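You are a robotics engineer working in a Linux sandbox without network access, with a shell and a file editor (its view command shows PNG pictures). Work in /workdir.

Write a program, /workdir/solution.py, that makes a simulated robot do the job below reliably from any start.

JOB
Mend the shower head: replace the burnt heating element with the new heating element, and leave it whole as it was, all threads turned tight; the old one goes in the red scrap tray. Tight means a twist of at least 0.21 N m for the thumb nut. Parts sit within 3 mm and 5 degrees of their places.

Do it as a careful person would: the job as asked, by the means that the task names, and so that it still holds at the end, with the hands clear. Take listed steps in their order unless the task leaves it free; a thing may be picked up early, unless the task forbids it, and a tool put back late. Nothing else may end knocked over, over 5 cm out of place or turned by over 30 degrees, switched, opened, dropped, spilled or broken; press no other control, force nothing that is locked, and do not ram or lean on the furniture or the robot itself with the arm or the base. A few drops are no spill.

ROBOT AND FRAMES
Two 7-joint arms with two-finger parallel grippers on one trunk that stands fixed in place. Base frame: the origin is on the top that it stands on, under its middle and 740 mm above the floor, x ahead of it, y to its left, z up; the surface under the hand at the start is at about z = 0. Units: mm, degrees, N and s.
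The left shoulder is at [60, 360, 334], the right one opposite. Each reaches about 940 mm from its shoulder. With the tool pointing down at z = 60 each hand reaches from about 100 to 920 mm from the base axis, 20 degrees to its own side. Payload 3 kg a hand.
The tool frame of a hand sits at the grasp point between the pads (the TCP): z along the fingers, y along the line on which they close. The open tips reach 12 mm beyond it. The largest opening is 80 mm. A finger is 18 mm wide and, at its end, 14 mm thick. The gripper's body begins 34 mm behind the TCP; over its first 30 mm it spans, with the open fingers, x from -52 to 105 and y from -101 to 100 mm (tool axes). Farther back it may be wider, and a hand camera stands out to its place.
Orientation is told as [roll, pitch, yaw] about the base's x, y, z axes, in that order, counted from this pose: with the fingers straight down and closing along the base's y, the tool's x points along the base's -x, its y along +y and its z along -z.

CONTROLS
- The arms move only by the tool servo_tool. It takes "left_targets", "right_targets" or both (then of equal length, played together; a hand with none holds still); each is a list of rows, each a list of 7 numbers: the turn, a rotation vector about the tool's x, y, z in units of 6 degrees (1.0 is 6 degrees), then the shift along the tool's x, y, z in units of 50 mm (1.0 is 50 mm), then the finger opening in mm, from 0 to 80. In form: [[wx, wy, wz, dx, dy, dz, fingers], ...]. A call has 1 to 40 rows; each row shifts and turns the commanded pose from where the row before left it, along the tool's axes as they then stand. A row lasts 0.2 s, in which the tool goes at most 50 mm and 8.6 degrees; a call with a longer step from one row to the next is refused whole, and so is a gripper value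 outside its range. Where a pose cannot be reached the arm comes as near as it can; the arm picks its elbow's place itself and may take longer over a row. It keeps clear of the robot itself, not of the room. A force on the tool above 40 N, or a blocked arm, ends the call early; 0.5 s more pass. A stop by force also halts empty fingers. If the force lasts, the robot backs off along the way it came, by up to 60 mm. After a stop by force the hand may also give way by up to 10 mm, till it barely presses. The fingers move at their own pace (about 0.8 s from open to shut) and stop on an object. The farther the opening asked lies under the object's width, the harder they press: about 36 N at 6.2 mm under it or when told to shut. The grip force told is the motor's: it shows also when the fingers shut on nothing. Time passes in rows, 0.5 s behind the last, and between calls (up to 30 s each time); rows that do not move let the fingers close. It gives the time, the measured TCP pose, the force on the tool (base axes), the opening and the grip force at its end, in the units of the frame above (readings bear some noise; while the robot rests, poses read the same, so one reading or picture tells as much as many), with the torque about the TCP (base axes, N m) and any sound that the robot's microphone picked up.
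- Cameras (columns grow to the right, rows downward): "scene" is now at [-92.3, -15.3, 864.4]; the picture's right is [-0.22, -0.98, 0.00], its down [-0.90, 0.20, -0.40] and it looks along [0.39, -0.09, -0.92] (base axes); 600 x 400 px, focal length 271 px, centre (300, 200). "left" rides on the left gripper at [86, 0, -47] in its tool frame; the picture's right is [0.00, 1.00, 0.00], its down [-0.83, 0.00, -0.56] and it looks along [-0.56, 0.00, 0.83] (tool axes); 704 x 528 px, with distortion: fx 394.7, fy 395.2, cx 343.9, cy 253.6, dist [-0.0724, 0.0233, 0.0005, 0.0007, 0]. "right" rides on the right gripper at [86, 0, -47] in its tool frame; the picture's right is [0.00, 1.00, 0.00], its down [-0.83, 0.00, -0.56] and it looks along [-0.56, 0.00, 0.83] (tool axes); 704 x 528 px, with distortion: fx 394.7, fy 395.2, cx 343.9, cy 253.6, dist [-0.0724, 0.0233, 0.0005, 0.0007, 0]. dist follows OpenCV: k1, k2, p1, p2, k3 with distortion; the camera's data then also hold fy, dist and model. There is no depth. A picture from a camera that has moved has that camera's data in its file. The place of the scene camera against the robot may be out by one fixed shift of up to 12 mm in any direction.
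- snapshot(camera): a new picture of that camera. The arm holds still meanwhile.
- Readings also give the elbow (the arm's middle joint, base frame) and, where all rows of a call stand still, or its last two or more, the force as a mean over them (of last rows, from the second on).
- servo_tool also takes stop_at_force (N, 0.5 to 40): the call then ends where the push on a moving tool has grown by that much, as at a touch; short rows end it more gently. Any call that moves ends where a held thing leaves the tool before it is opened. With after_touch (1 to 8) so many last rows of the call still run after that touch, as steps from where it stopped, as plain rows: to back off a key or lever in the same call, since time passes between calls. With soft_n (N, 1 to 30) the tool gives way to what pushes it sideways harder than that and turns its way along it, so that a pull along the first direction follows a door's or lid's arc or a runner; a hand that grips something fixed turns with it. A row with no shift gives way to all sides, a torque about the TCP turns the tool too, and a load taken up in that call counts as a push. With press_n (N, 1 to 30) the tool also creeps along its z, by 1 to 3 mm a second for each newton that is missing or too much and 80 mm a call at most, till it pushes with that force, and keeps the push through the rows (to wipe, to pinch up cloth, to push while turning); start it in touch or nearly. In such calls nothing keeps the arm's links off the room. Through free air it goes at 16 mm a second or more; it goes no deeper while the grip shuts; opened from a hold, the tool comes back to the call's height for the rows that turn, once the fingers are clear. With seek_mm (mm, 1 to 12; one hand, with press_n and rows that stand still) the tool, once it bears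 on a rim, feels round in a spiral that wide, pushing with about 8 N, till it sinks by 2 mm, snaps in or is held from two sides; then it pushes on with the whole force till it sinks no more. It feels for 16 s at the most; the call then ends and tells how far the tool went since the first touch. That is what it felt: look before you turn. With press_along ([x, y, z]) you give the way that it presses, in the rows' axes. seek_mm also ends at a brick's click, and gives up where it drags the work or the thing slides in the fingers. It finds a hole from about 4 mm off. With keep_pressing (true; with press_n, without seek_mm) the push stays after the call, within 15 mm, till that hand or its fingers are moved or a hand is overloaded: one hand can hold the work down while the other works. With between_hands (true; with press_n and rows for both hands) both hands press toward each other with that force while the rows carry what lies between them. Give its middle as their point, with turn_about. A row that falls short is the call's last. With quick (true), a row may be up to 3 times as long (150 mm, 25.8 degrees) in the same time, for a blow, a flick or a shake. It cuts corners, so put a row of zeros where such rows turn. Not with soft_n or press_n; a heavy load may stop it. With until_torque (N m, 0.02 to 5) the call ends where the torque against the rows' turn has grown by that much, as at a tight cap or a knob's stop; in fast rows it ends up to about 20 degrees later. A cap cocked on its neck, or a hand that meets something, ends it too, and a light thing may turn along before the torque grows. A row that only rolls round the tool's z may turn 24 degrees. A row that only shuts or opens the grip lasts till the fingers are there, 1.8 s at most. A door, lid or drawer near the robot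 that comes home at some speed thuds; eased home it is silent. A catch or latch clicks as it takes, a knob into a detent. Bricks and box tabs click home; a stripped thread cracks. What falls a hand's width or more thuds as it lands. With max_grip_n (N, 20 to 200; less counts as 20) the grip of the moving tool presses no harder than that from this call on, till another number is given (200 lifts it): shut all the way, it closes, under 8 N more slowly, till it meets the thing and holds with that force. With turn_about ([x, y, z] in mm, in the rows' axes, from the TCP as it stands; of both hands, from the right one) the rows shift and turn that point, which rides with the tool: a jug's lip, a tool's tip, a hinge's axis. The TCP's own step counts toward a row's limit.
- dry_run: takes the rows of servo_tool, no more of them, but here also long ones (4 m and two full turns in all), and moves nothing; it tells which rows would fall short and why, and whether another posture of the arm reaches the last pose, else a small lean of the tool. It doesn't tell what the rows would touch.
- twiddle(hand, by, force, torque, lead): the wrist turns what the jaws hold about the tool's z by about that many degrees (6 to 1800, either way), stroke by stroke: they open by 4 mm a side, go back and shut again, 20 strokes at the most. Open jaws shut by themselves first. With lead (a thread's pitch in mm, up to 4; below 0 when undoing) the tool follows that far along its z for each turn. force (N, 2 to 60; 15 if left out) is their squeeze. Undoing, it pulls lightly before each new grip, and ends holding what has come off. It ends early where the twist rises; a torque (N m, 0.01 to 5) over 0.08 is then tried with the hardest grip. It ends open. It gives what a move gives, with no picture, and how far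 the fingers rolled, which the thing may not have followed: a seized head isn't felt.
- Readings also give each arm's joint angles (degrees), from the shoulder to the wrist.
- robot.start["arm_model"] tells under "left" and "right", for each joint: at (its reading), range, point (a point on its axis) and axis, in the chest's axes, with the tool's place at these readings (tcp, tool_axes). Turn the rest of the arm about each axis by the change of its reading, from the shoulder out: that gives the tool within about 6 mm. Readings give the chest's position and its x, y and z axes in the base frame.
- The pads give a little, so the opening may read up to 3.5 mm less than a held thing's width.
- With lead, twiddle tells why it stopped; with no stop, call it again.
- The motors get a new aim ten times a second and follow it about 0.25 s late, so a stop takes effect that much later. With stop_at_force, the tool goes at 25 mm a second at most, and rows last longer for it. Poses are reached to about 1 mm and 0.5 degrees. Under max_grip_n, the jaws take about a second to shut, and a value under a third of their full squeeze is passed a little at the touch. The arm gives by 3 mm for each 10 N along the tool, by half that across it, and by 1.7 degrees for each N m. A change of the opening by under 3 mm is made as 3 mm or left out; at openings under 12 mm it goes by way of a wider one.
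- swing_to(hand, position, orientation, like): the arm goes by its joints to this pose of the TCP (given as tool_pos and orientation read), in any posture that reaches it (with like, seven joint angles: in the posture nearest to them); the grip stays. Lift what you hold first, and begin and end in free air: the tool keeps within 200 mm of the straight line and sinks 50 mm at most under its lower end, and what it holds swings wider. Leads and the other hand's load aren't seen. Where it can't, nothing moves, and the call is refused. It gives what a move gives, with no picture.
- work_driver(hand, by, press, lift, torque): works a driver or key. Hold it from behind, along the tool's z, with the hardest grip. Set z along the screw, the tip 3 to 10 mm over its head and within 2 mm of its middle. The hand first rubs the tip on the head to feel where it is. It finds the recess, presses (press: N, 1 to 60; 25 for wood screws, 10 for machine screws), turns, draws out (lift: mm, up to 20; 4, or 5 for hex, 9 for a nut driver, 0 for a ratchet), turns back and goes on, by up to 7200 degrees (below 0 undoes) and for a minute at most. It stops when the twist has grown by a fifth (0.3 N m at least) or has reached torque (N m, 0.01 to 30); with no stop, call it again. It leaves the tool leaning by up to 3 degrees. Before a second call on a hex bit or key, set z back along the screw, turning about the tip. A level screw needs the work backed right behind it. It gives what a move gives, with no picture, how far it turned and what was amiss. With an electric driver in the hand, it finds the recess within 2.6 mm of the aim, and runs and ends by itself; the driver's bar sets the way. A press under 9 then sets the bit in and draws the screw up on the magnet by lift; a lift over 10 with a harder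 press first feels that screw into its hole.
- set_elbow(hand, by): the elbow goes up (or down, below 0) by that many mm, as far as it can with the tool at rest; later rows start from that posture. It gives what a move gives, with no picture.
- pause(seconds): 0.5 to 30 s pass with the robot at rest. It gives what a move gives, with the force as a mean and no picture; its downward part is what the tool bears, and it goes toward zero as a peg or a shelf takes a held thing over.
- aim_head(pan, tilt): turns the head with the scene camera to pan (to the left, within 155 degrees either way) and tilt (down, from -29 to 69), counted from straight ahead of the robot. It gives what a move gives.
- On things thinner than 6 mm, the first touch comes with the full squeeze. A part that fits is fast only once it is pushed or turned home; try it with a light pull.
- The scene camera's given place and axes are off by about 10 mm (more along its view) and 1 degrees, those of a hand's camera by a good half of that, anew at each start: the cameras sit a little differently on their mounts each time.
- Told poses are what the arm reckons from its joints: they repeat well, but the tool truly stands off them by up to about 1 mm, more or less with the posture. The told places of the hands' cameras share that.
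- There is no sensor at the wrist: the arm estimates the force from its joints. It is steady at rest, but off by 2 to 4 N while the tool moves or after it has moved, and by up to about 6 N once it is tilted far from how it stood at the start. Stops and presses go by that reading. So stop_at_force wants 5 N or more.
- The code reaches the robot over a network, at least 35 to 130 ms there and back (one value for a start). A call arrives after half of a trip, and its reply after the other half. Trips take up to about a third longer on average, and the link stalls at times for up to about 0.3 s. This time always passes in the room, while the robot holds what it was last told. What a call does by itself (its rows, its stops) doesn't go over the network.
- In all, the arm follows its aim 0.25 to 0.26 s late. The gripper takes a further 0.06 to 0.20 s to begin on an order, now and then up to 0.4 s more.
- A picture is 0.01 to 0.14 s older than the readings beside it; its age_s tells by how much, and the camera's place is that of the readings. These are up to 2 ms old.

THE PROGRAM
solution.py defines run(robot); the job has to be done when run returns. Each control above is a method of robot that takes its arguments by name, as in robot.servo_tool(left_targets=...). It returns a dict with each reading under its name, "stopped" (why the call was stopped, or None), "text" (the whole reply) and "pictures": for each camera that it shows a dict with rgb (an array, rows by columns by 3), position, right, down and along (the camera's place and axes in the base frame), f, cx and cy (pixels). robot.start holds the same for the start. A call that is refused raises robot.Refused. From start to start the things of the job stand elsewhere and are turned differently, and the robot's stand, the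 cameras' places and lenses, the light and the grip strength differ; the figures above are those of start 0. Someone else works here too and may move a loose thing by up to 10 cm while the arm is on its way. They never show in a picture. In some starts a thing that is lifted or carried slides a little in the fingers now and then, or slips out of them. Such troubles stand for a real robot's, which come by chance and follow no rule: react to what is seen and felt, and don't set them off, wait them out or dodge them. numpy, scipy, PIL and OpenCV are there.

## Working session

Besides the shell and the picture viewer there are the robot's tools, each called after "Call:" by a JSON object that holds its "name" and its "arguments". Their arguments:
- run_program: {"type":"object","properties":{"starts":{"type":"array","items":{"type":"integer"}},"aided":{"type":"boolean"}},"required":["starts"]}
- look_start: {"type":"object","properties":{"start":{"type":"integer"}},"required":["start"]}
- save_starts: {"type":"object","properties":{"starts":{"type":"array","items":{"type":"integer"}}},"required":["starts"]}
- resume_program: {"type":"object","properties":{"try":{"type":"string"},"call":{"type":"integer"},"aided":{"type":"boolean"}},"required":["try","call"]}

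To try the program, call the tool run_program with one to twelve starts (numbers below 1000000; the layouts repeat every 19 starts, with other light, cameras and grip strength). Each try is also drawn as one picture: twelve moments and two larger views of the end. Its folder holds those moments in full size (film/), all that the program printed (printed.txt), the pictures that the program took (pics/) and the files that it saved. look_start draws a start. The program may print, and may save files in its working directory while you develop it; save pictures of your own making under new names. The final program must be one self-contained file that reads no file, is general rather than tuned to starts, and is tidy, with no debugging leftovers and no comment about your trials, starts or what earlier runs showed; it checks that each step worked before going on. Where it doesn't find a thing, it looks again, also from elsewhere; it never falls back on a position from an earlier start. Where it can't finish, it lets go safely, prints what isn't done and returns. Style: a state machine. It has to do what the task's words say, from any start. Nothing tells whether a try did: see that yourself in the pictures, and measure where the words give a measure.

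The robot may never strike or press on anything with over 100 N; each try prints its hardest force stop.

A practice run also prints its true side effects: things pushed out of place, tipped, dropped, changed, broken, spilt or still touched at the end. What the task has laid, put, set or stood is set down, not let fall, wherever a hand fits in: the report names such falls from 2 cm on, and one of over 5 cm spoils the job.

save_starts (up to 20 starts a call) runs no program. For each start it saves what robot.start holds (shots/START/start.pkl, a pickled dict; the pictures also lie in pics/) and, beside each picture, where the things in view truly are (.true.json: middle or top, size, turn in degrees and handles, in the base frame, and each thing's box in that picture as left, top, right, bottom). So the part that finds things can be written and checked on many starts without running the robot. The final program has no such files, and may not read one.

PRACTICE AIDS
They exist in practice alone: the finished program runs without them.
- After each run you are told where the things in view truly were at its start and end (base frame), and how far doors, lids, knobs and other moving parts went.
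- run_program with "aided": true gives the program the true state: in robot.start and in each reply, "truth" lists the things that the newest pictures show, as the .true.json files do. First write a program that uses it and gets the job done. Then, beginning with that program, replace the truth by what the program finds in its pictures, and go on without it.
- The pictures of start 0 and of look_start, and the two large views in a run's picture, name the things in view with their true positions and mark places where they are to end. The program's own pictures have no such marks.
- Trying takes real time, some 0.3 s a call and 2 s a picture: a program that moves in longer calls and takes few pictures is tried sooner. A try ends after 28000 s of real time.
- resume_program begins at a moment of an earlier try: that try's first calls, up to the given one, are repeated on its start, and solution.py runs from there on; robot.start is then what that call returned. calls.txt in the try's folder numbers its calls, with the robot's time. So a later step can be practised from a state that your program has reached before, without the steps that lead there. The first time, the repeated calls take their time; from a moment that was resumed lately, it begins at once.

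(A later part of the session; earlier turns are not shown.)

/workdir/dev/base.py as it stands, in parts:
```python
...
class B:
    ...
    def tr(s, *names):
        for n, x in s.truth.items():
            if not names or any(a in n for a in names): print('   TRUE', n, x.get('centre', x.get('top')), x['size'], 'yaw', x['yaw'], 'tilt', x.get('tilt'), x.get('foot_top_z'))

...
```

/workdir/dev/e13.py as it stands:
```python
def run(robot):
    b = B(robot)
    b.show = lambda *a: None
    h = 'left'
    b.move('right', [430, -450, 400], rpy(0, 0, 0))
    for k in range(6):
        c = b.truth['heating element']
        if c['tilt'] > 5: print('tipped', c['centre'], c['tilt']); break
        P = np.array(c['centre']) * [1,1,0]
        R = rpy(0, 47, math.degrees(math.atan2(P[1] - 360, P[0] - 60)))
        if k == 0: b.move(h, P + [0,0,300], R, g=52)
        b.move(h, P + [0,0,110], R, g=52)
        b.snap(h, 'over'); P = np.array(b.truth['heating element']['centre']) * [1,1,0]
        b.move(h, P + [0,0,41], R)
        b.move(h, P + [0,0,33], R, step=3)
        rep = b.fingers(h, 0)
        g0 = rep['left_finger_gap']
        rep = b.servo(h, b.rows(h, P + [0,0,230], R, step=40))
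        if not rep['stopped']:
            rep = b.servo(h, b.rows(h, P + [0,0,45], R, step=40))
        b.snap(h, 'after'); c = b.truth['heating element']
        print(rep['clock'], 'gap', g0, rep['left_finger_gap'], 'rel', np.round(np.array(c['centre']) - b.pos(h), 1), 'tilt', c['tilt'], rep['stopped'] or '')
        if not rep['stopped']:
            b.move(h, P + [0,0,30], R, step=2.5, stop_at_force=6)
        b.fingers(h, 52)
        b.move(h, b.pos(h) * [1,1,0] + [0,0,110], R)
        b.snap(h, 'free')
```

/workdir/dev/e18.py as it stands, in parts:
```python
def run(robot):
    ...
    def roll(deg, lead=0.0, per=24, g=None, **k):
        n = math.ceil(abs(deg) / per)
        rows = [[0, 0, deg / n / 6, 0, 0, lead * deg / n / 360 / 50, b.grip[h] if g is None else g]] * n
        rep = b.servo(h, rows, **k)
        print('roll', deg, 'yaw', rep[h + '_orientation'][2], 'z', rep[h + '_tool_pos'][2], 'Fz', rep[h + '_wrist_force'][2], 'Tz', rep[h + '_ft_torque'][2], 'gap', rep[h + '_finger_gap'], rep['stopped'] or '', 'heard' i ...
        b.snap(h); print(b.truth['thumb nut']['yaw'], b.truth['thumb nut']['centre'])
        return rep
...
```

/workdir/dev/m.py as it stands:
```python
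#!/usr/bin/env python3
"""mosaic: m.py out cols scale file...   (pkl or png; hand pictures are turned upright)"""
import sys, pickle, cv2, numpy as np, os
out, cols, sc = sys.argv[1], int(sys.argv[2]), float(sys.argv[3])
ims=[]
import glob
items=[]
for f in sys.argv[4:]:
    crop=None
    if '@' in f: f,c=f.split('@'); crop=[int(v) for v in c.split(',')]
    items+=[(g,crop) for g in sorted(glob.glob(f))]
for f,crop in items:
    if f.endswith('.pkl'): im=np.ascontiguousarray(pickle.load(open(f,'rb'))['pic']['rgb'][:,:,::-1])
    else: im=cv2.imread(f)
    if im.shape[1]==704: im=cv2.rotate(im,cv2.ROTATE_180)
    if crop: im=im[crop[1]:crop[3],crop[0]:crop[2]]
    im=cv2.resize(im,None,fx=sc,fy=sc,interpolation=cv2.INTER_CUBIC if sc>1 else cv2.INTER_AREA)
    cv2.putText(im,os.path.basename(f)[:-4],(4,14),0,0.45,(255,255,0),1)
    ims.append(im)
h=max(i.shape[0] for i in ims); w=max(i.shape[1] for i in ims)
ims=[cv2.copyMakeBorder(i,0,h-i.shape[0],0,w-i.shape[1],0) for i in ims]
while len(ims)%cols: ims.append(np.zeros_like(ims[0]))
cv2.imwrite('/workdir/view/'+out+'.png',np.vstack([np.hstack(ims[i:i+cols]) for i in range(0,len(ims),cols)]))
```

View /workdir/view/a.png

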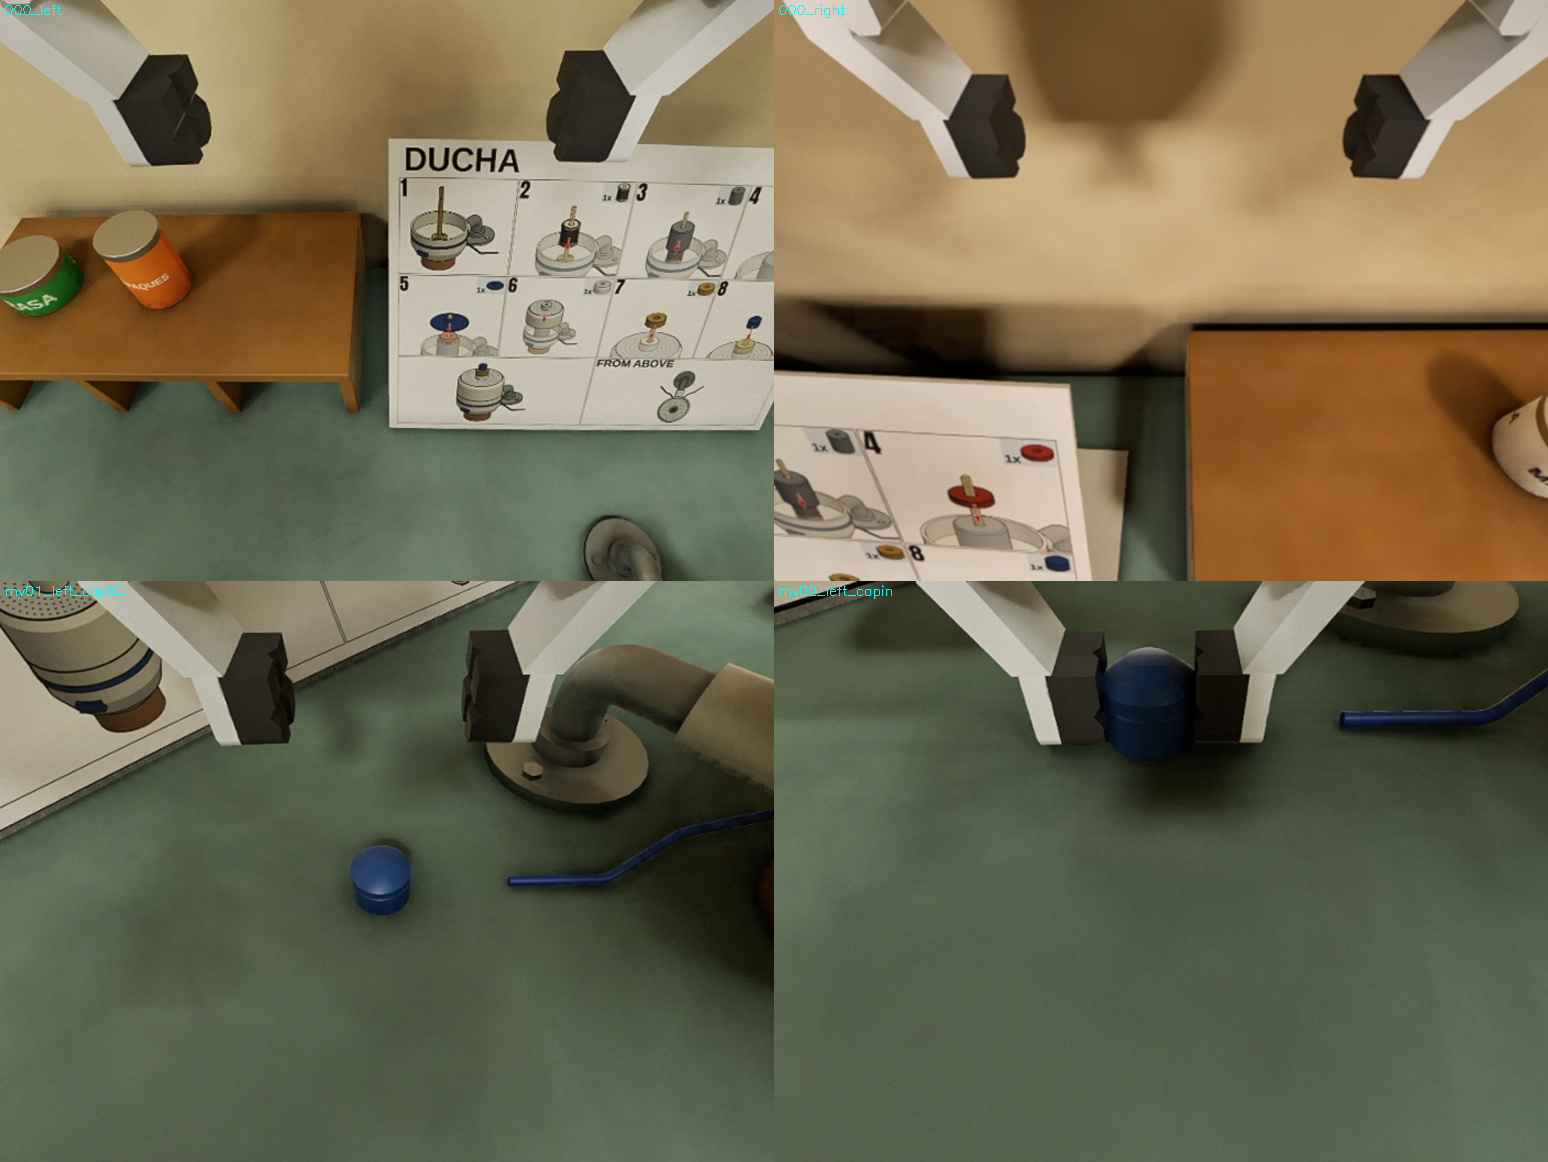

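```bash
cd /workdir; for r in 005 006 007 008 009 011 012 015 016 019; do echo $r $(ls runs/${r}_start0/my* | sed 's/.*\///; s/.pkl//; s/ /_/g'); done; python3 dev/m.py a 3 0.75 runs/002_start0/my0[345]*.pkl runs/003_start0/my0[345]*.pkl
```

```text
005 my01_left_tw
006 my01_left_nut my02_left_hub my03_left_hubheld my04_right_lift my05_right_lift my06_left_lift my07_left_parked my08_left_inside my09_right_inside
007 my01_left_over my02_left_over my03_left_at my04_right_at my05_left_held my06_left_up my07_left_parked my08_left_over my09_right_over
008 my01_left_filter_over my02_left_filter_at my03_left_filter_held my04_left_filter_up my05_left_filter_parked my06_left_washer_over my07_left_washer_at my08_left_washer_held my09_left_washer_up
009 my01_right_filter_over my02_right_filter_at my03_right_filter_held my04_right_filter_up
011 my01_right_filter_over my02_right_filter_at my03_right_filter_held my04_right_filter_up my05_right_filter_parked my06_right_seal_over my07_right_seal_at my08_right_seal_held my09_right_seal_up
012 my01_right_lift my02_right_lift my03_right_shaken my04_right_parked my05_right_burnt_over my06_right_burnt_at my07_right_burnt_held my08_right_burnt_up my09_right_burnt_parked my10_right_empty
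015 my01_left_ my02_left_ my03_left_ my04_left_ my05_left_ my06_left_ my07_left_ my08_left_ my09_left_ my10_left_ my11_left_ my12_left_ my13_left_ my14_left_ my15_left_ my16_left_ my17_left_ my18_left_ my19_left_ my20_left_
016 my01_left_heating_el_over my02_left_heating_el_up my03_left_heating_el_done my04_right_chamber_over my05_right_chamber_up my06_right_chamber_done my07_right_filter_over my08_right_filter_up my09_right_filter_done my10_left_spray_over
019 my01_left_heating_el_over my02_left_heating_el_up my03_left_heating_el_done my04_right_chamber_over my05_right_chamber_up my06_right_chamber_done my07_right_filter_over my08_right_filter_up my09_right_filter_done my10_left_spray_over my11_left_spray_up my12_left_spray_done my13_left_thumb_over my14_left_thumb_up my15_left_nut
```

View /workdir/view/a.png

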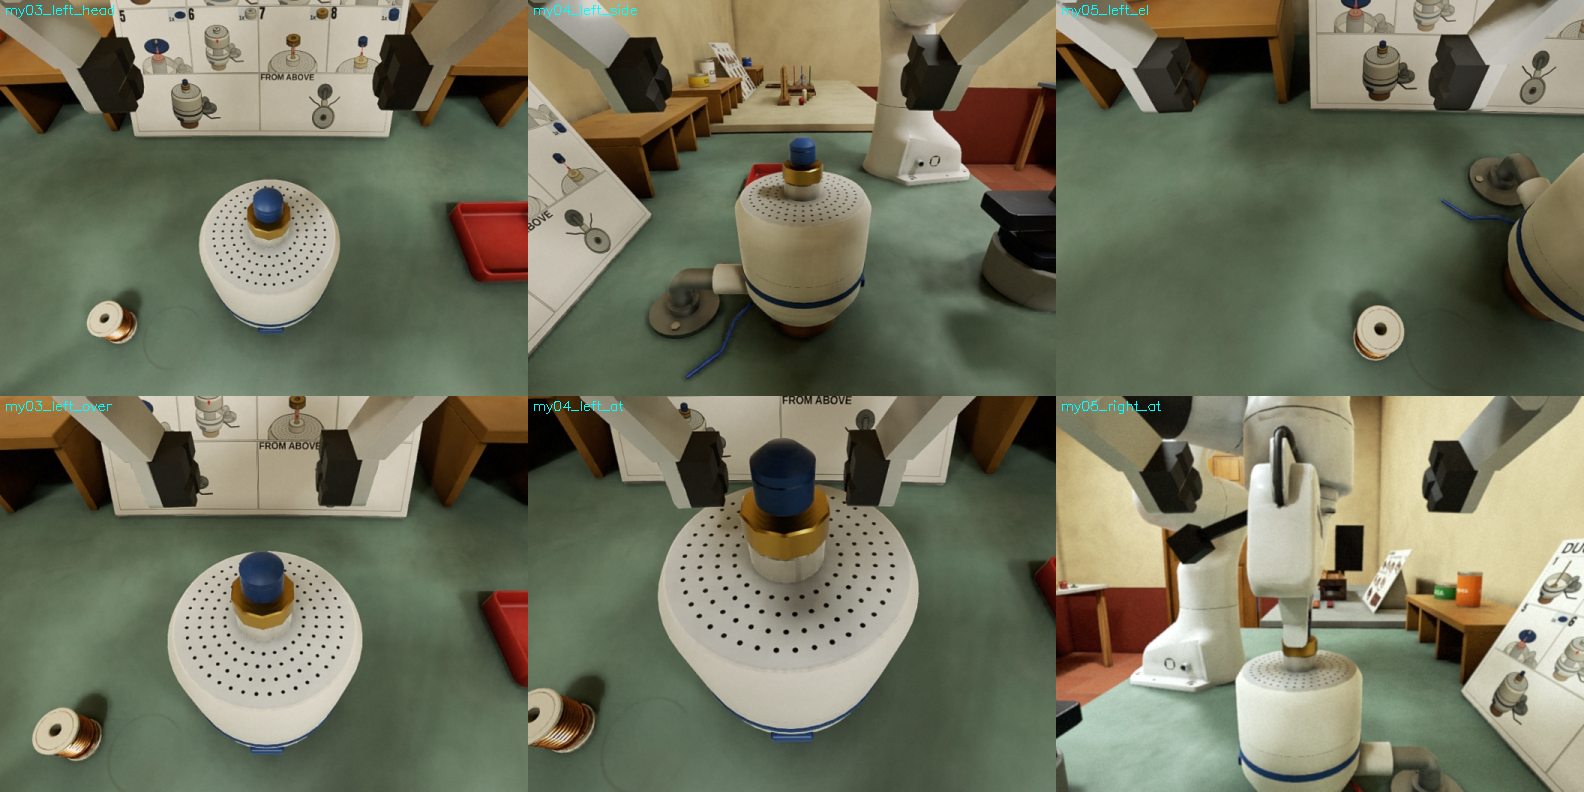

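```bash
cd /workdir; cat > dev/cal0.py <<'EOF'
import glob, pickle, numpy as np, cv2
from scipy.spatial.transform import Rotation as Rot
from scipy.optimize import least_squares
R0=np.diag([-1.,1,-1])
def rpy(r=0,p=0,y=0): return Rot.from_euler('xyz',[r,p,y],degrees=True).as_matrix()@R0
def load(f):
    d=pickle.load(open(f,'rb')); p=d['pic']
    C=np.array([p['right'],p['down'],p['along']],float).T
    u,_,vt=np.linalg.svd(C); d['C']=u@vt; d['o']=np.array(p['position'],float)
    d['K']=np.array([[p['f'],0,p['cx']],[0,p['fy'],p['cy']],[0,0,1.]]); d['D']=np.array(p['dist'],float)
    d['hand']='left' if '_left_' in f else 'right'; d['f']=f
    d['T']={t['name']:t for t in (d['truth'] or [])}
    return d
def rays(d,uv,x):
    n=cv2.undistortPoints(np.array(uv,np.float64).reshape(-1,1,2),d['K'],d['D']).reshape(-1,2)
    C=d['C']@Rot.from_rotvec(x[:3],degrees=True).as_matrix(); o=d['o']+d['C']@x[3:6]
    return o,np.c_[n,np.ones(len(n))]@C.T
def dots(d):
    g=cv2.cvtColor(d['pic']['rgb'],cv2.COLOR_RGB2GRAY).astype(np.float32)
    bg=cv2.morphologyEx(g,cv2.MORPH_CLOSE,np.ones((13,13),np.uint8))
    r=1-g/np.maximum(bg,1)
    n,lab,st,c=cv2.connectedComponentsWithStats(((r>0.35)&(bg>50)).astype(np.uint8))
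    out=[]
    for i in range(1,n):
        if 3<=st[i,4]<=110 and st[i,2]<14 and st[i,3]<14:
            x,y,w,h=st[i,:4]; x0,y0=max(x-1,0),max(y-1,0); W=np.maximum(r[y0:y+h+1,x0:x+w+1]-0.15,0)
            yy,xx=np.mgrid[:W.shape[0],:W.shape[1]]; out.append([x0+(W*xx).sum()/W.sum(),y0+(W*yy).sum()/W.sum()])
    return np.array(out)
if __name__=='__main__':
    data=[]
    for f in sorted(glob.glob('runs/0*_start0/my*.pkl')):
        if '023_' in f or '022_' in f: continue
        d=load(f); t=d['T'].get('spray head')
        if not t or abs(t['centre'][2]-120)>0.5 or t['tilt']>0: continue
        uv=dots(d)
        if len(uv)<20: continue
        o,r=rays(d,uv,np.zeros(6)); P=o+r*((138.5-o[2])/r[:,2])[:,None]
        k=np.hypot(P[:,0]-270,P[:,1]-40)<60
        if k.sum()<40: continue
        d['uv']=uv[k]; data.append(d)
        # free fit
        Q=P[k,:2]
        print(f,k.sum(),d['rd'][d['hand']+'_tool_pos'],d['rd'][d['hand']+'_orientation'],t['centre'])
    pickle.dump([{k:v for k,v in d.items() if k!='pic'} for d in data],open('dev/dots.pk','wb'))
    d=data[1]; o,r=rays(d,d['uv'],np.zeros(6)); P=o+r*((138.5-o[2])/r[:,2])[:,None]
    import matplotlib; matplotlib.use('Agg'); import matplotlib.pyplot as plt
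EOF
python3 dev/cal0.py 2>&1 | tail -40
```

```text
runs/002_start0/my03_left_head.pkl 123 [242.2, 41.5, 288.7] [0.5, 0.1, -0.2] [270.0, 40.0, 120.0]
runs/002_start0/my04_left_side.pkl 79 [276.6, 159.6, 241.1] [0.3, -26.8, -89.9] [270.0, 40.0, 120.0]
runs/003_start0/my03_left_over.pkl 111 [269.3, 40.2, 229.4] [0.5, -0.3, 0.4] [270.0, 40.0, 120.0]
runs/003_start0/my04_left_at.pkl 108 [270.4, 39.7, 179.0] [0.0, 0.5, -0.2] [270.0, 40.0, 120.0]
runs/003_start0/my06_left_grip.pkl 107 [270.5, 40.0, 179.3] [0.1, 0.5, -0.2] [270.0, 40.0, 120.0]
runs/004_start0/my01_left_rod.pkl 119 [269.3, 39.8, 229.7] [-0.1, 0.0, -0.2] [270.0, 40.0, 120.0]
runs/004_start0/my02_left_nut.pkl 123 [269.5, 40.9, 229.9] [0.1, 0.0, 0.0] [270.0, 40.0, 120.0]
runs/004_start0/my04_left_tw.pkl 106 [270.5, 40.1, 163.0] [-0.2, 0.3, -0.3] [270.0, 40.0, 120.0]
runs/004_start0/my05_left_tw.pkl 99 [270.0, 40.3, 163.7] [-0.3, -0.1, -0.1] [270.0, 40.0, 120.0]
runs/004_start0/my06_left_tw.pkl 106 [270.1, 40.2, 164.7] [-0.3, -0.5, 0.3] [270.0, 40.0, 120.0]
runs/004_start0/my07_left_tw.pkl 104 [270.2, 40.0, 165.7] [0.3, -0.8, 0.5] [270.0, 40.0, 120.0]
runs/004_start0/my08_left_tw.pkl 107 [270.1, 40.1, 166.8] [0.5, -1.0, 0.7] [270.0, 40.0, 120.0]
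runs/005_start0/my01_left_tw.pkl 113 [269.9, 39.9, 175.8] [0.1, -0.4, 80.2] [270.0, 40.0, 120.0]
runs/006_start0/my01_left_nut.pkl 129 [270.2, 39.8, 230.8] [0.0, 0.0, 0.0] [270.0, 40.0, 120.0]
runs/006_start0/my02_left_hub.pkl 126 [269.9, 39.9, 230.3] [0.3, -0.2, -0.1] [270.0, 40.0, 120.0]
runs/006_start0/my03_left_hubheld.pkl 93 [270.5, 40.4, 151.8] [0.0, -0.3, 0.1] [270.0, 40.0, 120.0]
runs/019_start0/my12_left_spray_done.pkl 128 [269.5, 40.4, 220.8] [-0.1, -0.2, -56.6] [269.0, 40.0, 120.0]
runs/019_start0/my14_left_thumb_up.pkl 123 [270.3, 40.1, 196.0] [0.0, 0.1, -56.8] [269.0, 40.0, 120.0]
runs/019_start0/my15_left_nut.pkl 106 [270.3, 39.7, 173.4] [0.0, 0.1, -56.8] [269.0, 40.0, 120.0]
runs/020_start0/my01_left_k0.pkl 103 [270.3, 40.3, 170.5] [0.0, 0.2, -175.8] [269.0, 40.0, 120.0]
runs/020_start0/my02_left_k1.pkl 102 [269.9, 40.0, 169.2] [0.1, 0.1, -155.1] [269.0, 40.0, 120.0]
runs/021_start0/my01_left_k0.pkl 91 [270.2, 40.0, 168.5] [0.0, 0.0, 155.6] [269.0, 40.0, 120.0]
runs/021_start0/my02_left_k1.pkl 85 [270.2, 39.9, 166.9] [-0.2, 0.1, 149.1] [269.0, 40.0, 120.0]
runs/021_start0/my03_left_k2.pkl 88 [270.1, 39.9, 166.4] [-0.1, 0.3, 148.6] [269.0, 40.0, 120.0]
runs/021_start0/my04_left_k3.pkl 85 [270.3, 40.0, 164.5] [-0.1, 0.3, 149.4] [269.0, 40.0, 120.0]
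runs/024_start0/my03_left_capup.pkl 118 [269.9, 41.0, 198.9] [0.0, -0.2, -45.4] [270.0, 40.0, 120.0]
runs/024_start0/my04_left_capon.pkl 104 [271.1, 39.2, 177.5] [0.0, 0.2, -44.7] [270.0, 40.0, 120.0]
runs/024_start0/my05_left_capdone.pkl 115 [270.5, 42.8, 220.9] [0.0, 0.1, -44.8] [270.0, 40.0, 120.0]
Traceback (most recent call last):
  File "/workdir/dev/cal0.py", line 46, in <module>
    import matplotlib; matplotlib.use('Agg'); import matplotlib.pyplot as plt
    ^^^^^^^^^^^^^^^^^
ModuleNotFoundError: No module named 'matplotlib'
```

```bash
cd /workdir; sed -i '/import matplotlib/d' dev/cal0.py; cat > dev/cal1.py <<'EOF'
import sys; sys.path.insert(0,'dev')
from cal0 import *
data=pickle.load(open('dev/dots.pk','rb'))
# per-picture: find ring radii on one picture by clustering
d=data[2]; o,r=rays(d,d['uv'],np.zeros(6)); P=(o+r*((138.5-o[2])/r[:,2])[:,None])[:,:2]
best=[]
for dx in np.arange(-10,10,.5):
  for dy in np.arange(-10,10,.5):
    rr=np.hypot(P[:,0]-270-dx,P[:,1]-40-dy); s=np.exp(-(rr[:,None]-rr[None])**2/.5).sum(); best.append((s,dx,dy))
s,dx,dy=max(best); rr=np.sort(np.hypot(P[:,0]-270-dx,P[:,1]-40-dy)); print(dx,dy,np.round(rr,1))
EOF
python3 dev/cal1.py
```

```text
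-2.5 3.5 [ 2.1 21.4 21.4 21.5 21.5 21.5 21.6 21.6 21.6 21.7 21.7 21.8 21.8 21.9
 21.9 21.9 21.9 28.4 28.4 28.4 28.4 28.5 28.5 28.5 28.5 28.5 28.6 28.6
 28.6 28.6 28.7 28.7 28.7 28.8 28.8 28.8 28.8 28.8 28.8 28.8 28.9 35.3
 35.3 35.3 35.3 35.3 35.4 35.4 35.4 35.5 35.5 35.5 35.5 35.5 35.5 35.5
 35.6 35.6 35.6 35.6 35.6 35.6 35.6 35.6 35.6 35.7 35.7 35.7 35.7 35.8
 35.8 35.8 36.3 38.6 42.2 42.2 42.2 42.2 42.3 42.3 42.3 42.3 42.3 42.3
 42.3 42.4 42.4 42.4 42.4 42.4 42.4 42.5 42.5 42.5 42.5 42.5 42.5 42.5
 42.5 42.5 42.6 42.6 42.6 42.6 42.6 42.6 42.6 42.6 42.6 42.6 42.7]
```

```bash
cd /workdir; cat > dev/cal1.py <<'EOF'
import sys; sys.path.insert(0,'dev')
from cal0 import *
data=pickle.load(open('dev/dots.pk','rb'))
def res(d,x,radii,z,c=(270,40)):
    o,r=rays(d,d['uv'],x); t=(z-o[2])/r[:,2]; P=o+r*t[:,None]
    rr=np.hypot(P[:,0]-c[0],P[:,1]-c[1]); e=rr[:,None]-radii[None]
    return e[np.arange(len(e)),abs(e).argmin(1)]
radii=np.array([21.7,28.6,35.5,42.4])
# per-picture free fit (centre, z, tilt)
for d in data:
    best=[]
    o,r=rays(d,d['uv'],np.zeros(6))
    for z in (133,136,138.5,141,144):
      P=(o+r*((z-o[2])/r[:,2])[:,None])[:,:2]
      for dx in np.arange(-9,9,1.):
        for dy in np.arange(-9,9,1.):
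          rr=np.hypot(P[:,0]-270-dx,P[:,1]-40-dy); best.append((np.exp(-abs(rr[:,None]-radii).min(1)**2).sum(),dx,dy,z))
    _,dx,dy,z=max(best)
    s=least_squares(lambda p:res(d,np.r_[p[3:5],0,0,0,0],radii,p[2],p[:2]),[270+dx,40+dy,z,0,0],loss='cauchy',f_scale=0.2)
    k=abs(s.fun)<0.6; d['uv']=d['uv'][k]; d['p']=s.x
    print(d['f'][5:],k.sum(),np.round(s.x,2),round(s.fun[k].std(),3))
N=len(data)
def F(p):
    x=p[:6]; radii=p[6:10]; z=p[10]; out=[x[:3]/0.6,x[3:]/6,[(z-138.5)/1]]
    for i,d in enumerate(data):
        q=p[11+3*i:14+3*i]
        out+= [res(d,x,radii,z+q[2],(270+q[0],40+q[1]))/0.15,q/0.6]
    return np.concatenate(out)
p0=np.r_[np.zeros(6),radii,138.5,np.concatenate([d['p'][:3]-[270,40,138.5] for d in data])]
s=least_squares(F,p0)
print(np.round(s.x[:11],2)); print(np.round(s.x[11:].reshape(-1,3),1)); print(s.fun.std())
EOF
python3 dev/cal1.py
```

```text
002_start0/my03_left_head.pkl 115 [ 2.6718e+02  4.5040e+01  1.3982e+02 -1.1000e-01  4.7000e-01] 0.052
002_start0/my04_left_side.pkl 74 [ 2.7663e+02  4.2830e+01  1.3809e+02 -1.2000e-01  9.4000e-01] 0.082
003_start0/my03_left_over.pkl 108 [ 2.6763e+02  4.5080e+01  1.3893e+02 -1.0000e-01  4.8000e-01] 0.033
003_start0/my04_left_at.pkl 103 [ 2.6754e+02  4.4870e+01  1.3829e+02 -7.0000e-02  4.8000e-01] 0.045
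003_start0/my06_left_grip.pkl 101 [ 2.6753e+02  4.4860e+01  1.3826e+02 -7.0000e-02  4.6000e-01] 0.046
004_start0/my01_left_rod.pkl 116 [ 2.6756e+02  4.4730e+01  1.3856e+02 -9.0000e-02  5.2000e-01] 0.061
004_start0/my02_left_nut.pkl 117 [ 2.6751e+02  4.5010e+01  1.3896e+02 -1.4000e-01  5.4000e-01] 0.095
004_start0/my04_left_tw.pkl 93 [ 2.6766e+02  4.4980e+01  1.3791e+02 -4.0000e-02  4.9000e-01] 0.057
004_start0/my05_left_tw.pkl 92 [ 2.6775e+02  4.5050e+01  1.3782e+02 -5.0000e-02  4.6000e-01] 0.062
004_start0/my06_left_tw.pkl 94 [ 2.6791e+02  4.4870e+01  1.3764e+02 -1.1000e-01  4.8000e-01] 0.07
004_start0/my07_left_tw.pkl 96 [ 2.6807e+02  4.4830e+01  1.3790e+02 -9.0000e-02  4.6000e-01] 0.056
004_start0/my08_left_tw.pkl 97 [ 2.6783e+02  4.4650e+01  1.3802e+02 -1.3000e-01  4.4000e-01] 0.05
005_start0/my01_left_tw.pkl 101 [ 2.6465e+02  3.9000e+01  1.3796e+02 -5.0000e-02  4.9000e-01] 0.049
006_start0/my01_left_nut.pkl 126 [ 2.6824e+02  4.4870e+01  1.3901e+02 -2.1000e-01  4.8000e-01] 0.087
006_start0/my02_left_hub.pkl 125 [ 2.6838e+02  4.4970e+01  1.3908e+02 -2.5000e-01  5.3000e-01] 0.073
006_start0/my03_left_hubheld.pkl 80 [ 2.6798e+02  4.5200e+01  1.3778e+02 -8.0000e-02  5.1000e-01] 0.077
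019_start0/my12_left_spray_done.pkl 122 [ 2.7198e+02  4.4580e+01  1.3855e+02 -1.6000e-01  4.6000e-01] 0.048
019_start0/my14_left_thumb_up.pkl 119 [ 2.7185e+02  4.4470e+01  1.3837e+02 -1.7000e-01  4.2000e-01] 0.073
019_start0/my15_left_nut.pkl 96 [ 2.7187e+02  4.4630e+01  1.3776e+02 -1.1000e-01  4.6000e-01] 0.034
020_start0/my01_left_k0.pkl 92 [ 2.7123e+02  3.5280e+01  1.3793e+02 -2.7000e-01  6.0000e-01] 0.039
020_start0/my02_left_k1.pkl 90 [ 2.7294e+02  3.6760e+01  1.3779e+02 -1.5000e-01  5.7000e-01] 0.05
021_start0/my01_left_k0.pkl 80 [ 2.6887e+02  3.4620e+01  1.3761e+02 -2.0000e-02  6.6000e-01] 0.041
021_start0/my02_left_k1.pkl 71 [ 2.6815e+02  3.4820e+01  1.3763e+02 -6.0000e-02  5.4000e-01] 0.051
021_start0/my03_left_k2.pkl 72 [268.57  34.21 136.99   0.46   0.68] 0.115
021_start0/my04_left_k3.pkl 66 [268.67  34.39 136.87   0.45   0.71] 0.067
024_start0/my03_left_capup.pkl 110 [ 2.7219e+02  4.4620e+01  1.3849e+02 -7.0000e-02  4.7000e-01] 0.069
024_start0/my04_left_capon.pkl 100 [ 2.7209e+02  4.4630e+01  1.3827e+02 -1.2000e-01  4.5000e-01] 0.031
024_start0/my05_left_capdone.pkl 109 [ 2.7205e+02  4.4550e+01  1.3884e+02 -1.5000e-01  4.6000e-01] 0.035
[-4.0000e-02  3.8700e+00 -4.9800e+00 -1.3630e+01 -1.3400e+00  1.1400e+01
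  2.1130e+01  2.7870e+01  3.4600e+01  4.1300e+01  1.3096e+02]
[[-1.3  2.8  3.6]
 [ 7.   8.3  8.1]
 [-0.1 -0.   1.3]
 [-0.4 -0.3 -0.6]
 [-0.4 -0.3 -0.6]
 [-0.4 -0.5  0.9]
 [-0.3 -0.3  1.2]
 [-0.2 -0.3 -1.3]
 [-0.  -0.1 -1.4]
 [ 0.2 -0.4 -1.6]
 [ 0.4 -0.3 -1.3]
 [ 0.2 -0.4 -1.2]
 [ 0.2  0.4 -0.9]
 [ 0.1 -0.3  1.1]
 [ 0.2 -0.3  1.1]
 [ 0.2 -0.1 -1.8]
 [-1.2  0.   0.6]
 [-1.3 -0.1 -0.3]
 [-1.3 -0.1 -1.3]
 [-1.1  0.5 -1.5]
 [-1.3  0.7 -1.5]
 [-0.9  0.6 -1.4]
 [-1.   0.4 -1.5]
 [-0.7  0.3 -1.2]
 [-0.7  0.6 -1.4]
 [ 0.2 -0.5  0.2]
 [-0.1 -0.6 -0.7]
 [ 0.1 -0.4  0.9]]
1.5636496592586404
```

```bash
cd /workdir; python3 - <<'EOF'
s=open('dev/cal1.py').read()
s=s.replace("    return e[np.arange(len(e)),abs(e).argmin(1)]","    d['tmp']=abs(e).argmin(1)\n    return e[np.arange(len(e)),d.get('lab',d['tmp'])]")
s=s.replace("    k=abs(s.fun)<0.6;","    res(d,np.r_[s.x[3:5],0,0,0,0],radii,s.x[2],s.x[:2]); k=abs(s.fun)<0.3; d['lab']=d['tmp'][k];")
s=s.replace("    print(d['f'][5:]","    0 and print(d['f'][5:]")
s=s.replace("np.concatenate([d['p'][:3]-[270,40,138.5] for d in data])","np.zeros(3*N)").replace("/0.15,","/0.07,")
s="import numpy as np; np.set_printoptions(suppress=True,linewidth=150)\n"+s.replace("reshape(-1,3),1))","reshape(-1,3).T,1))")
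open('dev/cal1.py','w').write(s)
EOF
python3 dev/cal1.py
```

```text
[ -0.08   0.25   0.36  -4.19   1.39   1.56  21.67  28.6   35.52  42.39 137.72]
[[-0.9 -0.5 -0.3 -0.4 -0.4 -0.4 -0.6 -0.3 -0.2 -0.   0.2 -0.1 -0.3  0.   0.1  0.1 -0.9 -1.  -1.  -1.  -1.  -0.9 -1.1 -0.8 -0.8  0.3  0.2  0.1]
 [ 0.1  0.7  0.3  0.1  0.1 -0.2  0.1  0.2  0.3  0.1  0.1 -0.   0.2  0.1  0.1  0.4  0.4  0.3  0.4  0.2  0.4  0.2  0.1  0.   0.3 -0.2 -0.1 -0.2]
 [ 1.5  0.6  0.6  0.1  0.   0.3  0.6 -0.2 -0.3 -0.6 -0.3 -0.3 -0.2  0.5  0.5 -0.4  0.2 -0.1 -0.5 -0.6 -0.6 -0.5 -0.5 -0.1 -0.4  0.3 -0.   0.5]]
0.7247986029633473
```

```bash
cd /workdir; sed -i 's#(270+q\[0\],40+q\[1\]))/0.07,#(270+q[0],40+q[1]))/0.07*32/radii.mean(),#' dev/cal1.py; python3 dev/cal1.py
```

```text
[ -0.08   0.25   0.37  -4.23   1.65  -0.91  21.97  28.98  36.    42.97 138.5 ]
[[-0.5 -0.6 -0.3 -0.4 -0.4 -0.4 -0.6 -0.3 -0.2 -0.1  0.1 -0.1 -0.3 -0.   0.   0.  -0.9 -1.  -1.  -1.  -0.9 -0.9 -1.1 -0.8 -0.8  0.2  0.2  0. ]
 [ 0.1 -0.1  0.3  0.1  0.1 -0.1  0.1  0.2  0.3  0.1  0.1 -0.   0.2  0.1  0.1  0.4  0.4  0.4  0.4  0.2  0.4  0.2  0.1  0.   0.2 -0.2 -0.1 -0.2]
 [ 0.2 -0.2  0.1  0.3  0.2 -0.2  0.1  0.2  0.1 -0.2  0.   0.   0.   0.  -0.   0.1 -0.2 -0.1 -0.3 -0.3 -0.3 -0.2 -0.2  0.2 -0.   0.2  0.2  0.1]]
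0.7190396364328409
```

```bash
cd /workdir; python3 dev/m.py a 4 0.56 runs/006_start0/my0[189]*.pkl runs/007_start0/my0[78]*.pkl runs/011_start0/my0[156]*.pkl runs/012_start0/my0[1459]*.pkl runs/012_start0/my10*.pkl runs/019_start0/my0[134]*.pkl
```

```text
(no output)
```

View /workdir/view/a.png

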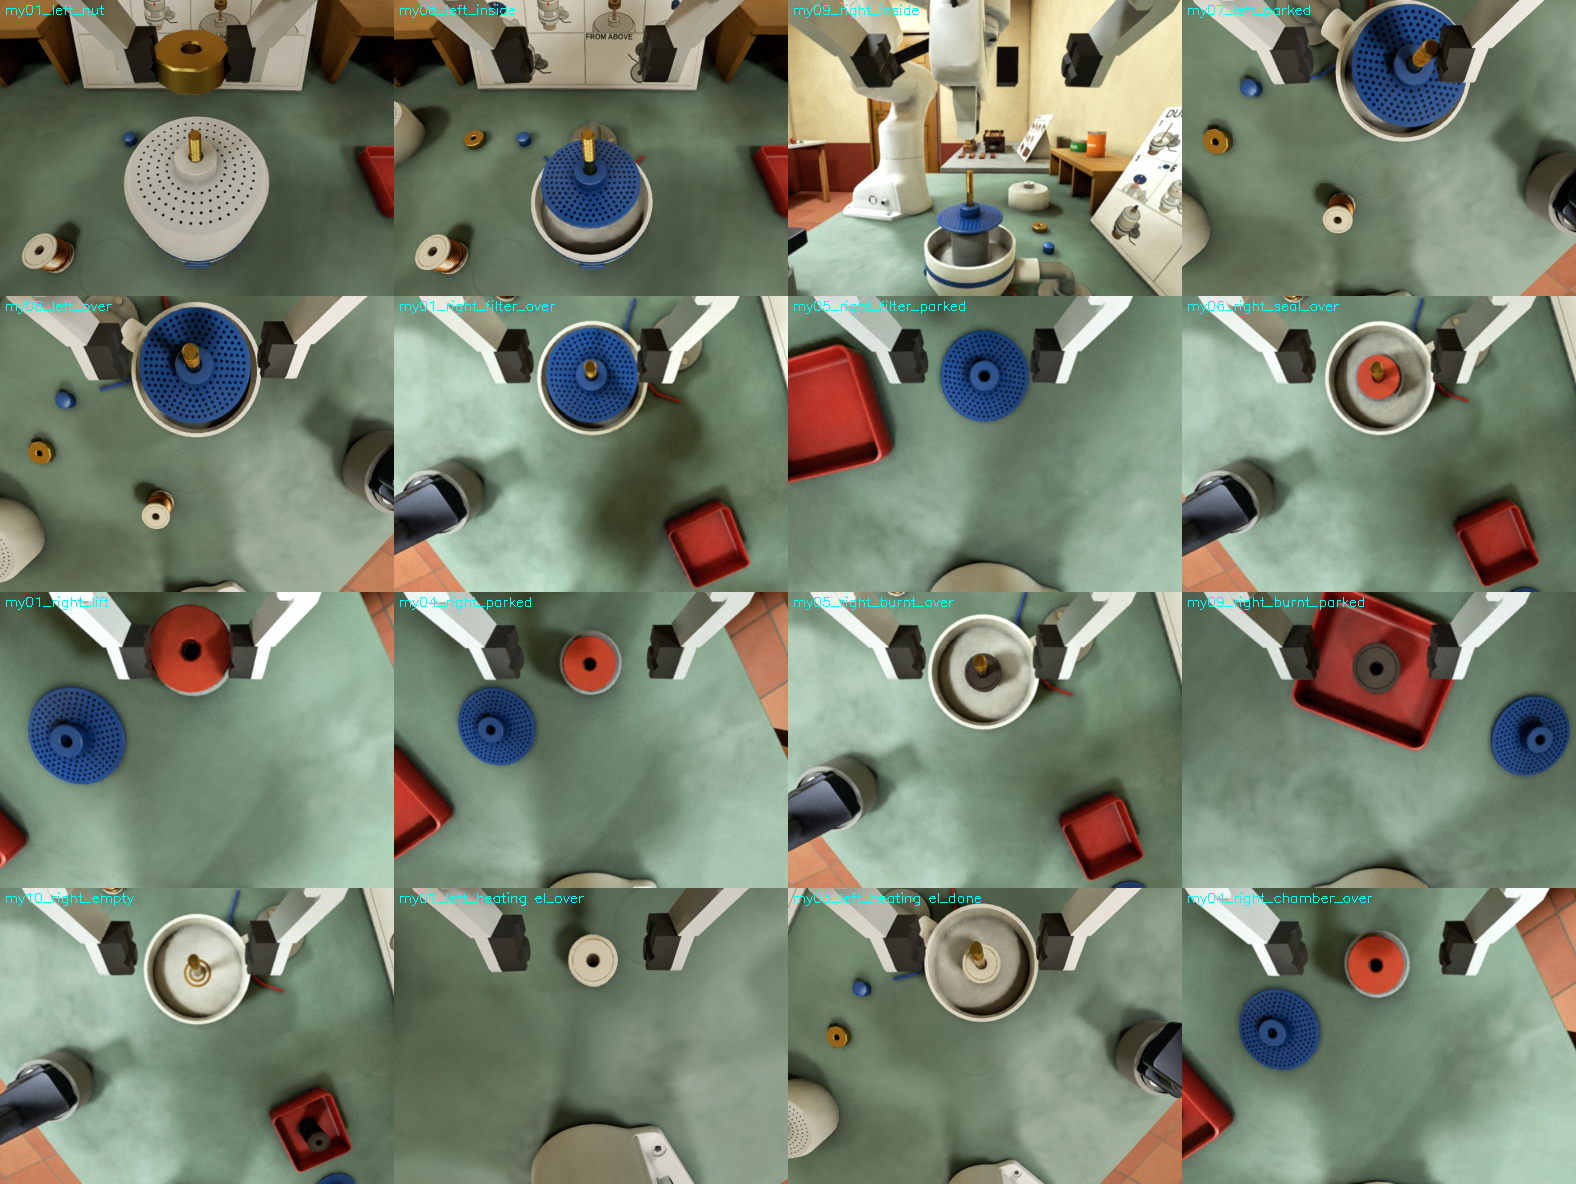

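```bash
cd /workdir; cat > dev/unwrap.py <<'EOF'
import sys; sys.path.insert(0,'dev')
from cal0 import *
X={'left':np.array([-0.08,0.25,0.37,-4.23,1.65,-0.91]),'right':np.zeros(6)}
def proj(d,P):
    x=X[d['hand']]; C=d['C']@Rot.from_rotvec(x[:3],degrees=True).as_matrix(); o=d['o']+d['C']@x[3:6]
    return cv2.projectPoints(((P-o)@C).reshape(-1,1,3),np.zeros(3),np.zeros(3),d['K'],d['D'])[0].reshape(P.shape[:-1]+(2,)).astype(np.float32),o
def side(f,name,W=30,Z=(-10,60),s=8,c=None):
    d=load(glob.glob(f)[0]); t=d['T'][name]; c=np.array(t['centre'][:2]+[t['foot_top_z'][0]]) if c is None else np.array(c,float)
    _,o=proj(d,c[None]); v=(o-c)[:2]; v/=np.linalg.norm(v); u=np.array([-v[1],v[0],0])
    a,z=np.meshgrid(np.arange(-W,W,1/s),np.arange(Z[1],Z[0],-1/s))
    uv,_=proj(d,c+a[...,None]*u+z[...,None]*[0,0,1.])
    im=cv2.remap(np.ascontiguousarray(d['pic']['rgb'][:,:,::-1]),uv,None,cv2.INTER_CUBIC)
    for k in range(-W//5*5,W,5): cv2.line(im,(int((k+W)*s),0),(int((k+W)*s),12 if k%10 else 24),(255,255,0),1)
    for k in range(Z[0]//5*5,Z[1],5): cv2.line(im,(0,int((Z[1]-k)*s)),(12,int((Z[1]-k)*s)),(255,255,0),1); cv2.putText(im,str(k),(14,int((Z[1]-k)*s)+4),0,0.4,(255,255,0))
    print(f,name,'elev',np.degrees(np.arctan2((o-c)[2],np.linalg.norm((o-c)[:2]))).round(),'dist',np.linalg.norm(o-c).round())
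    return im
if __name__=='__main__':
    ims=[side('runs/002_start0/my04*.pkl','thumb nut',Z=(-22,48)),side('runs/003_start0/my04*.pkl','heating element'),side('runs/002_start0/my03*.pkl','heating element'),
         side('runs/006_start0/my08*.pkl','filter screen',Z=(-5,65)),side('runs/024_start0/my01*.pkl','end cap',Z=(-20,50)),side('runs/019_start0/my13*.pkl','thumb nut',Z=(-20,50))]
    cv2.imwrite('view/a.png',np.vstack([np.hstack(ims[:3]),np.hstack(ims[3:])]))
EOF
python3 dev/unwrap.py
```

```text
runs/002_start0/my04*.pkl thumb nut elev 24.0 dist 237.0
runs/003_start0/my04*.pkl heating element elev 53.0 dist 289.0
runs/002_start0/my03*.pkl heating element elev 62.0 dist 385.0
runs/006_start0/my08*.pkl filter screen elev 62.0 dist 181.0
runs/024_start0/my01*.pkl end cap elev 57.0 dist 156.0
runs/019_start0/my13*.pkl thumb nut elev 58.0 dist 162.0
```

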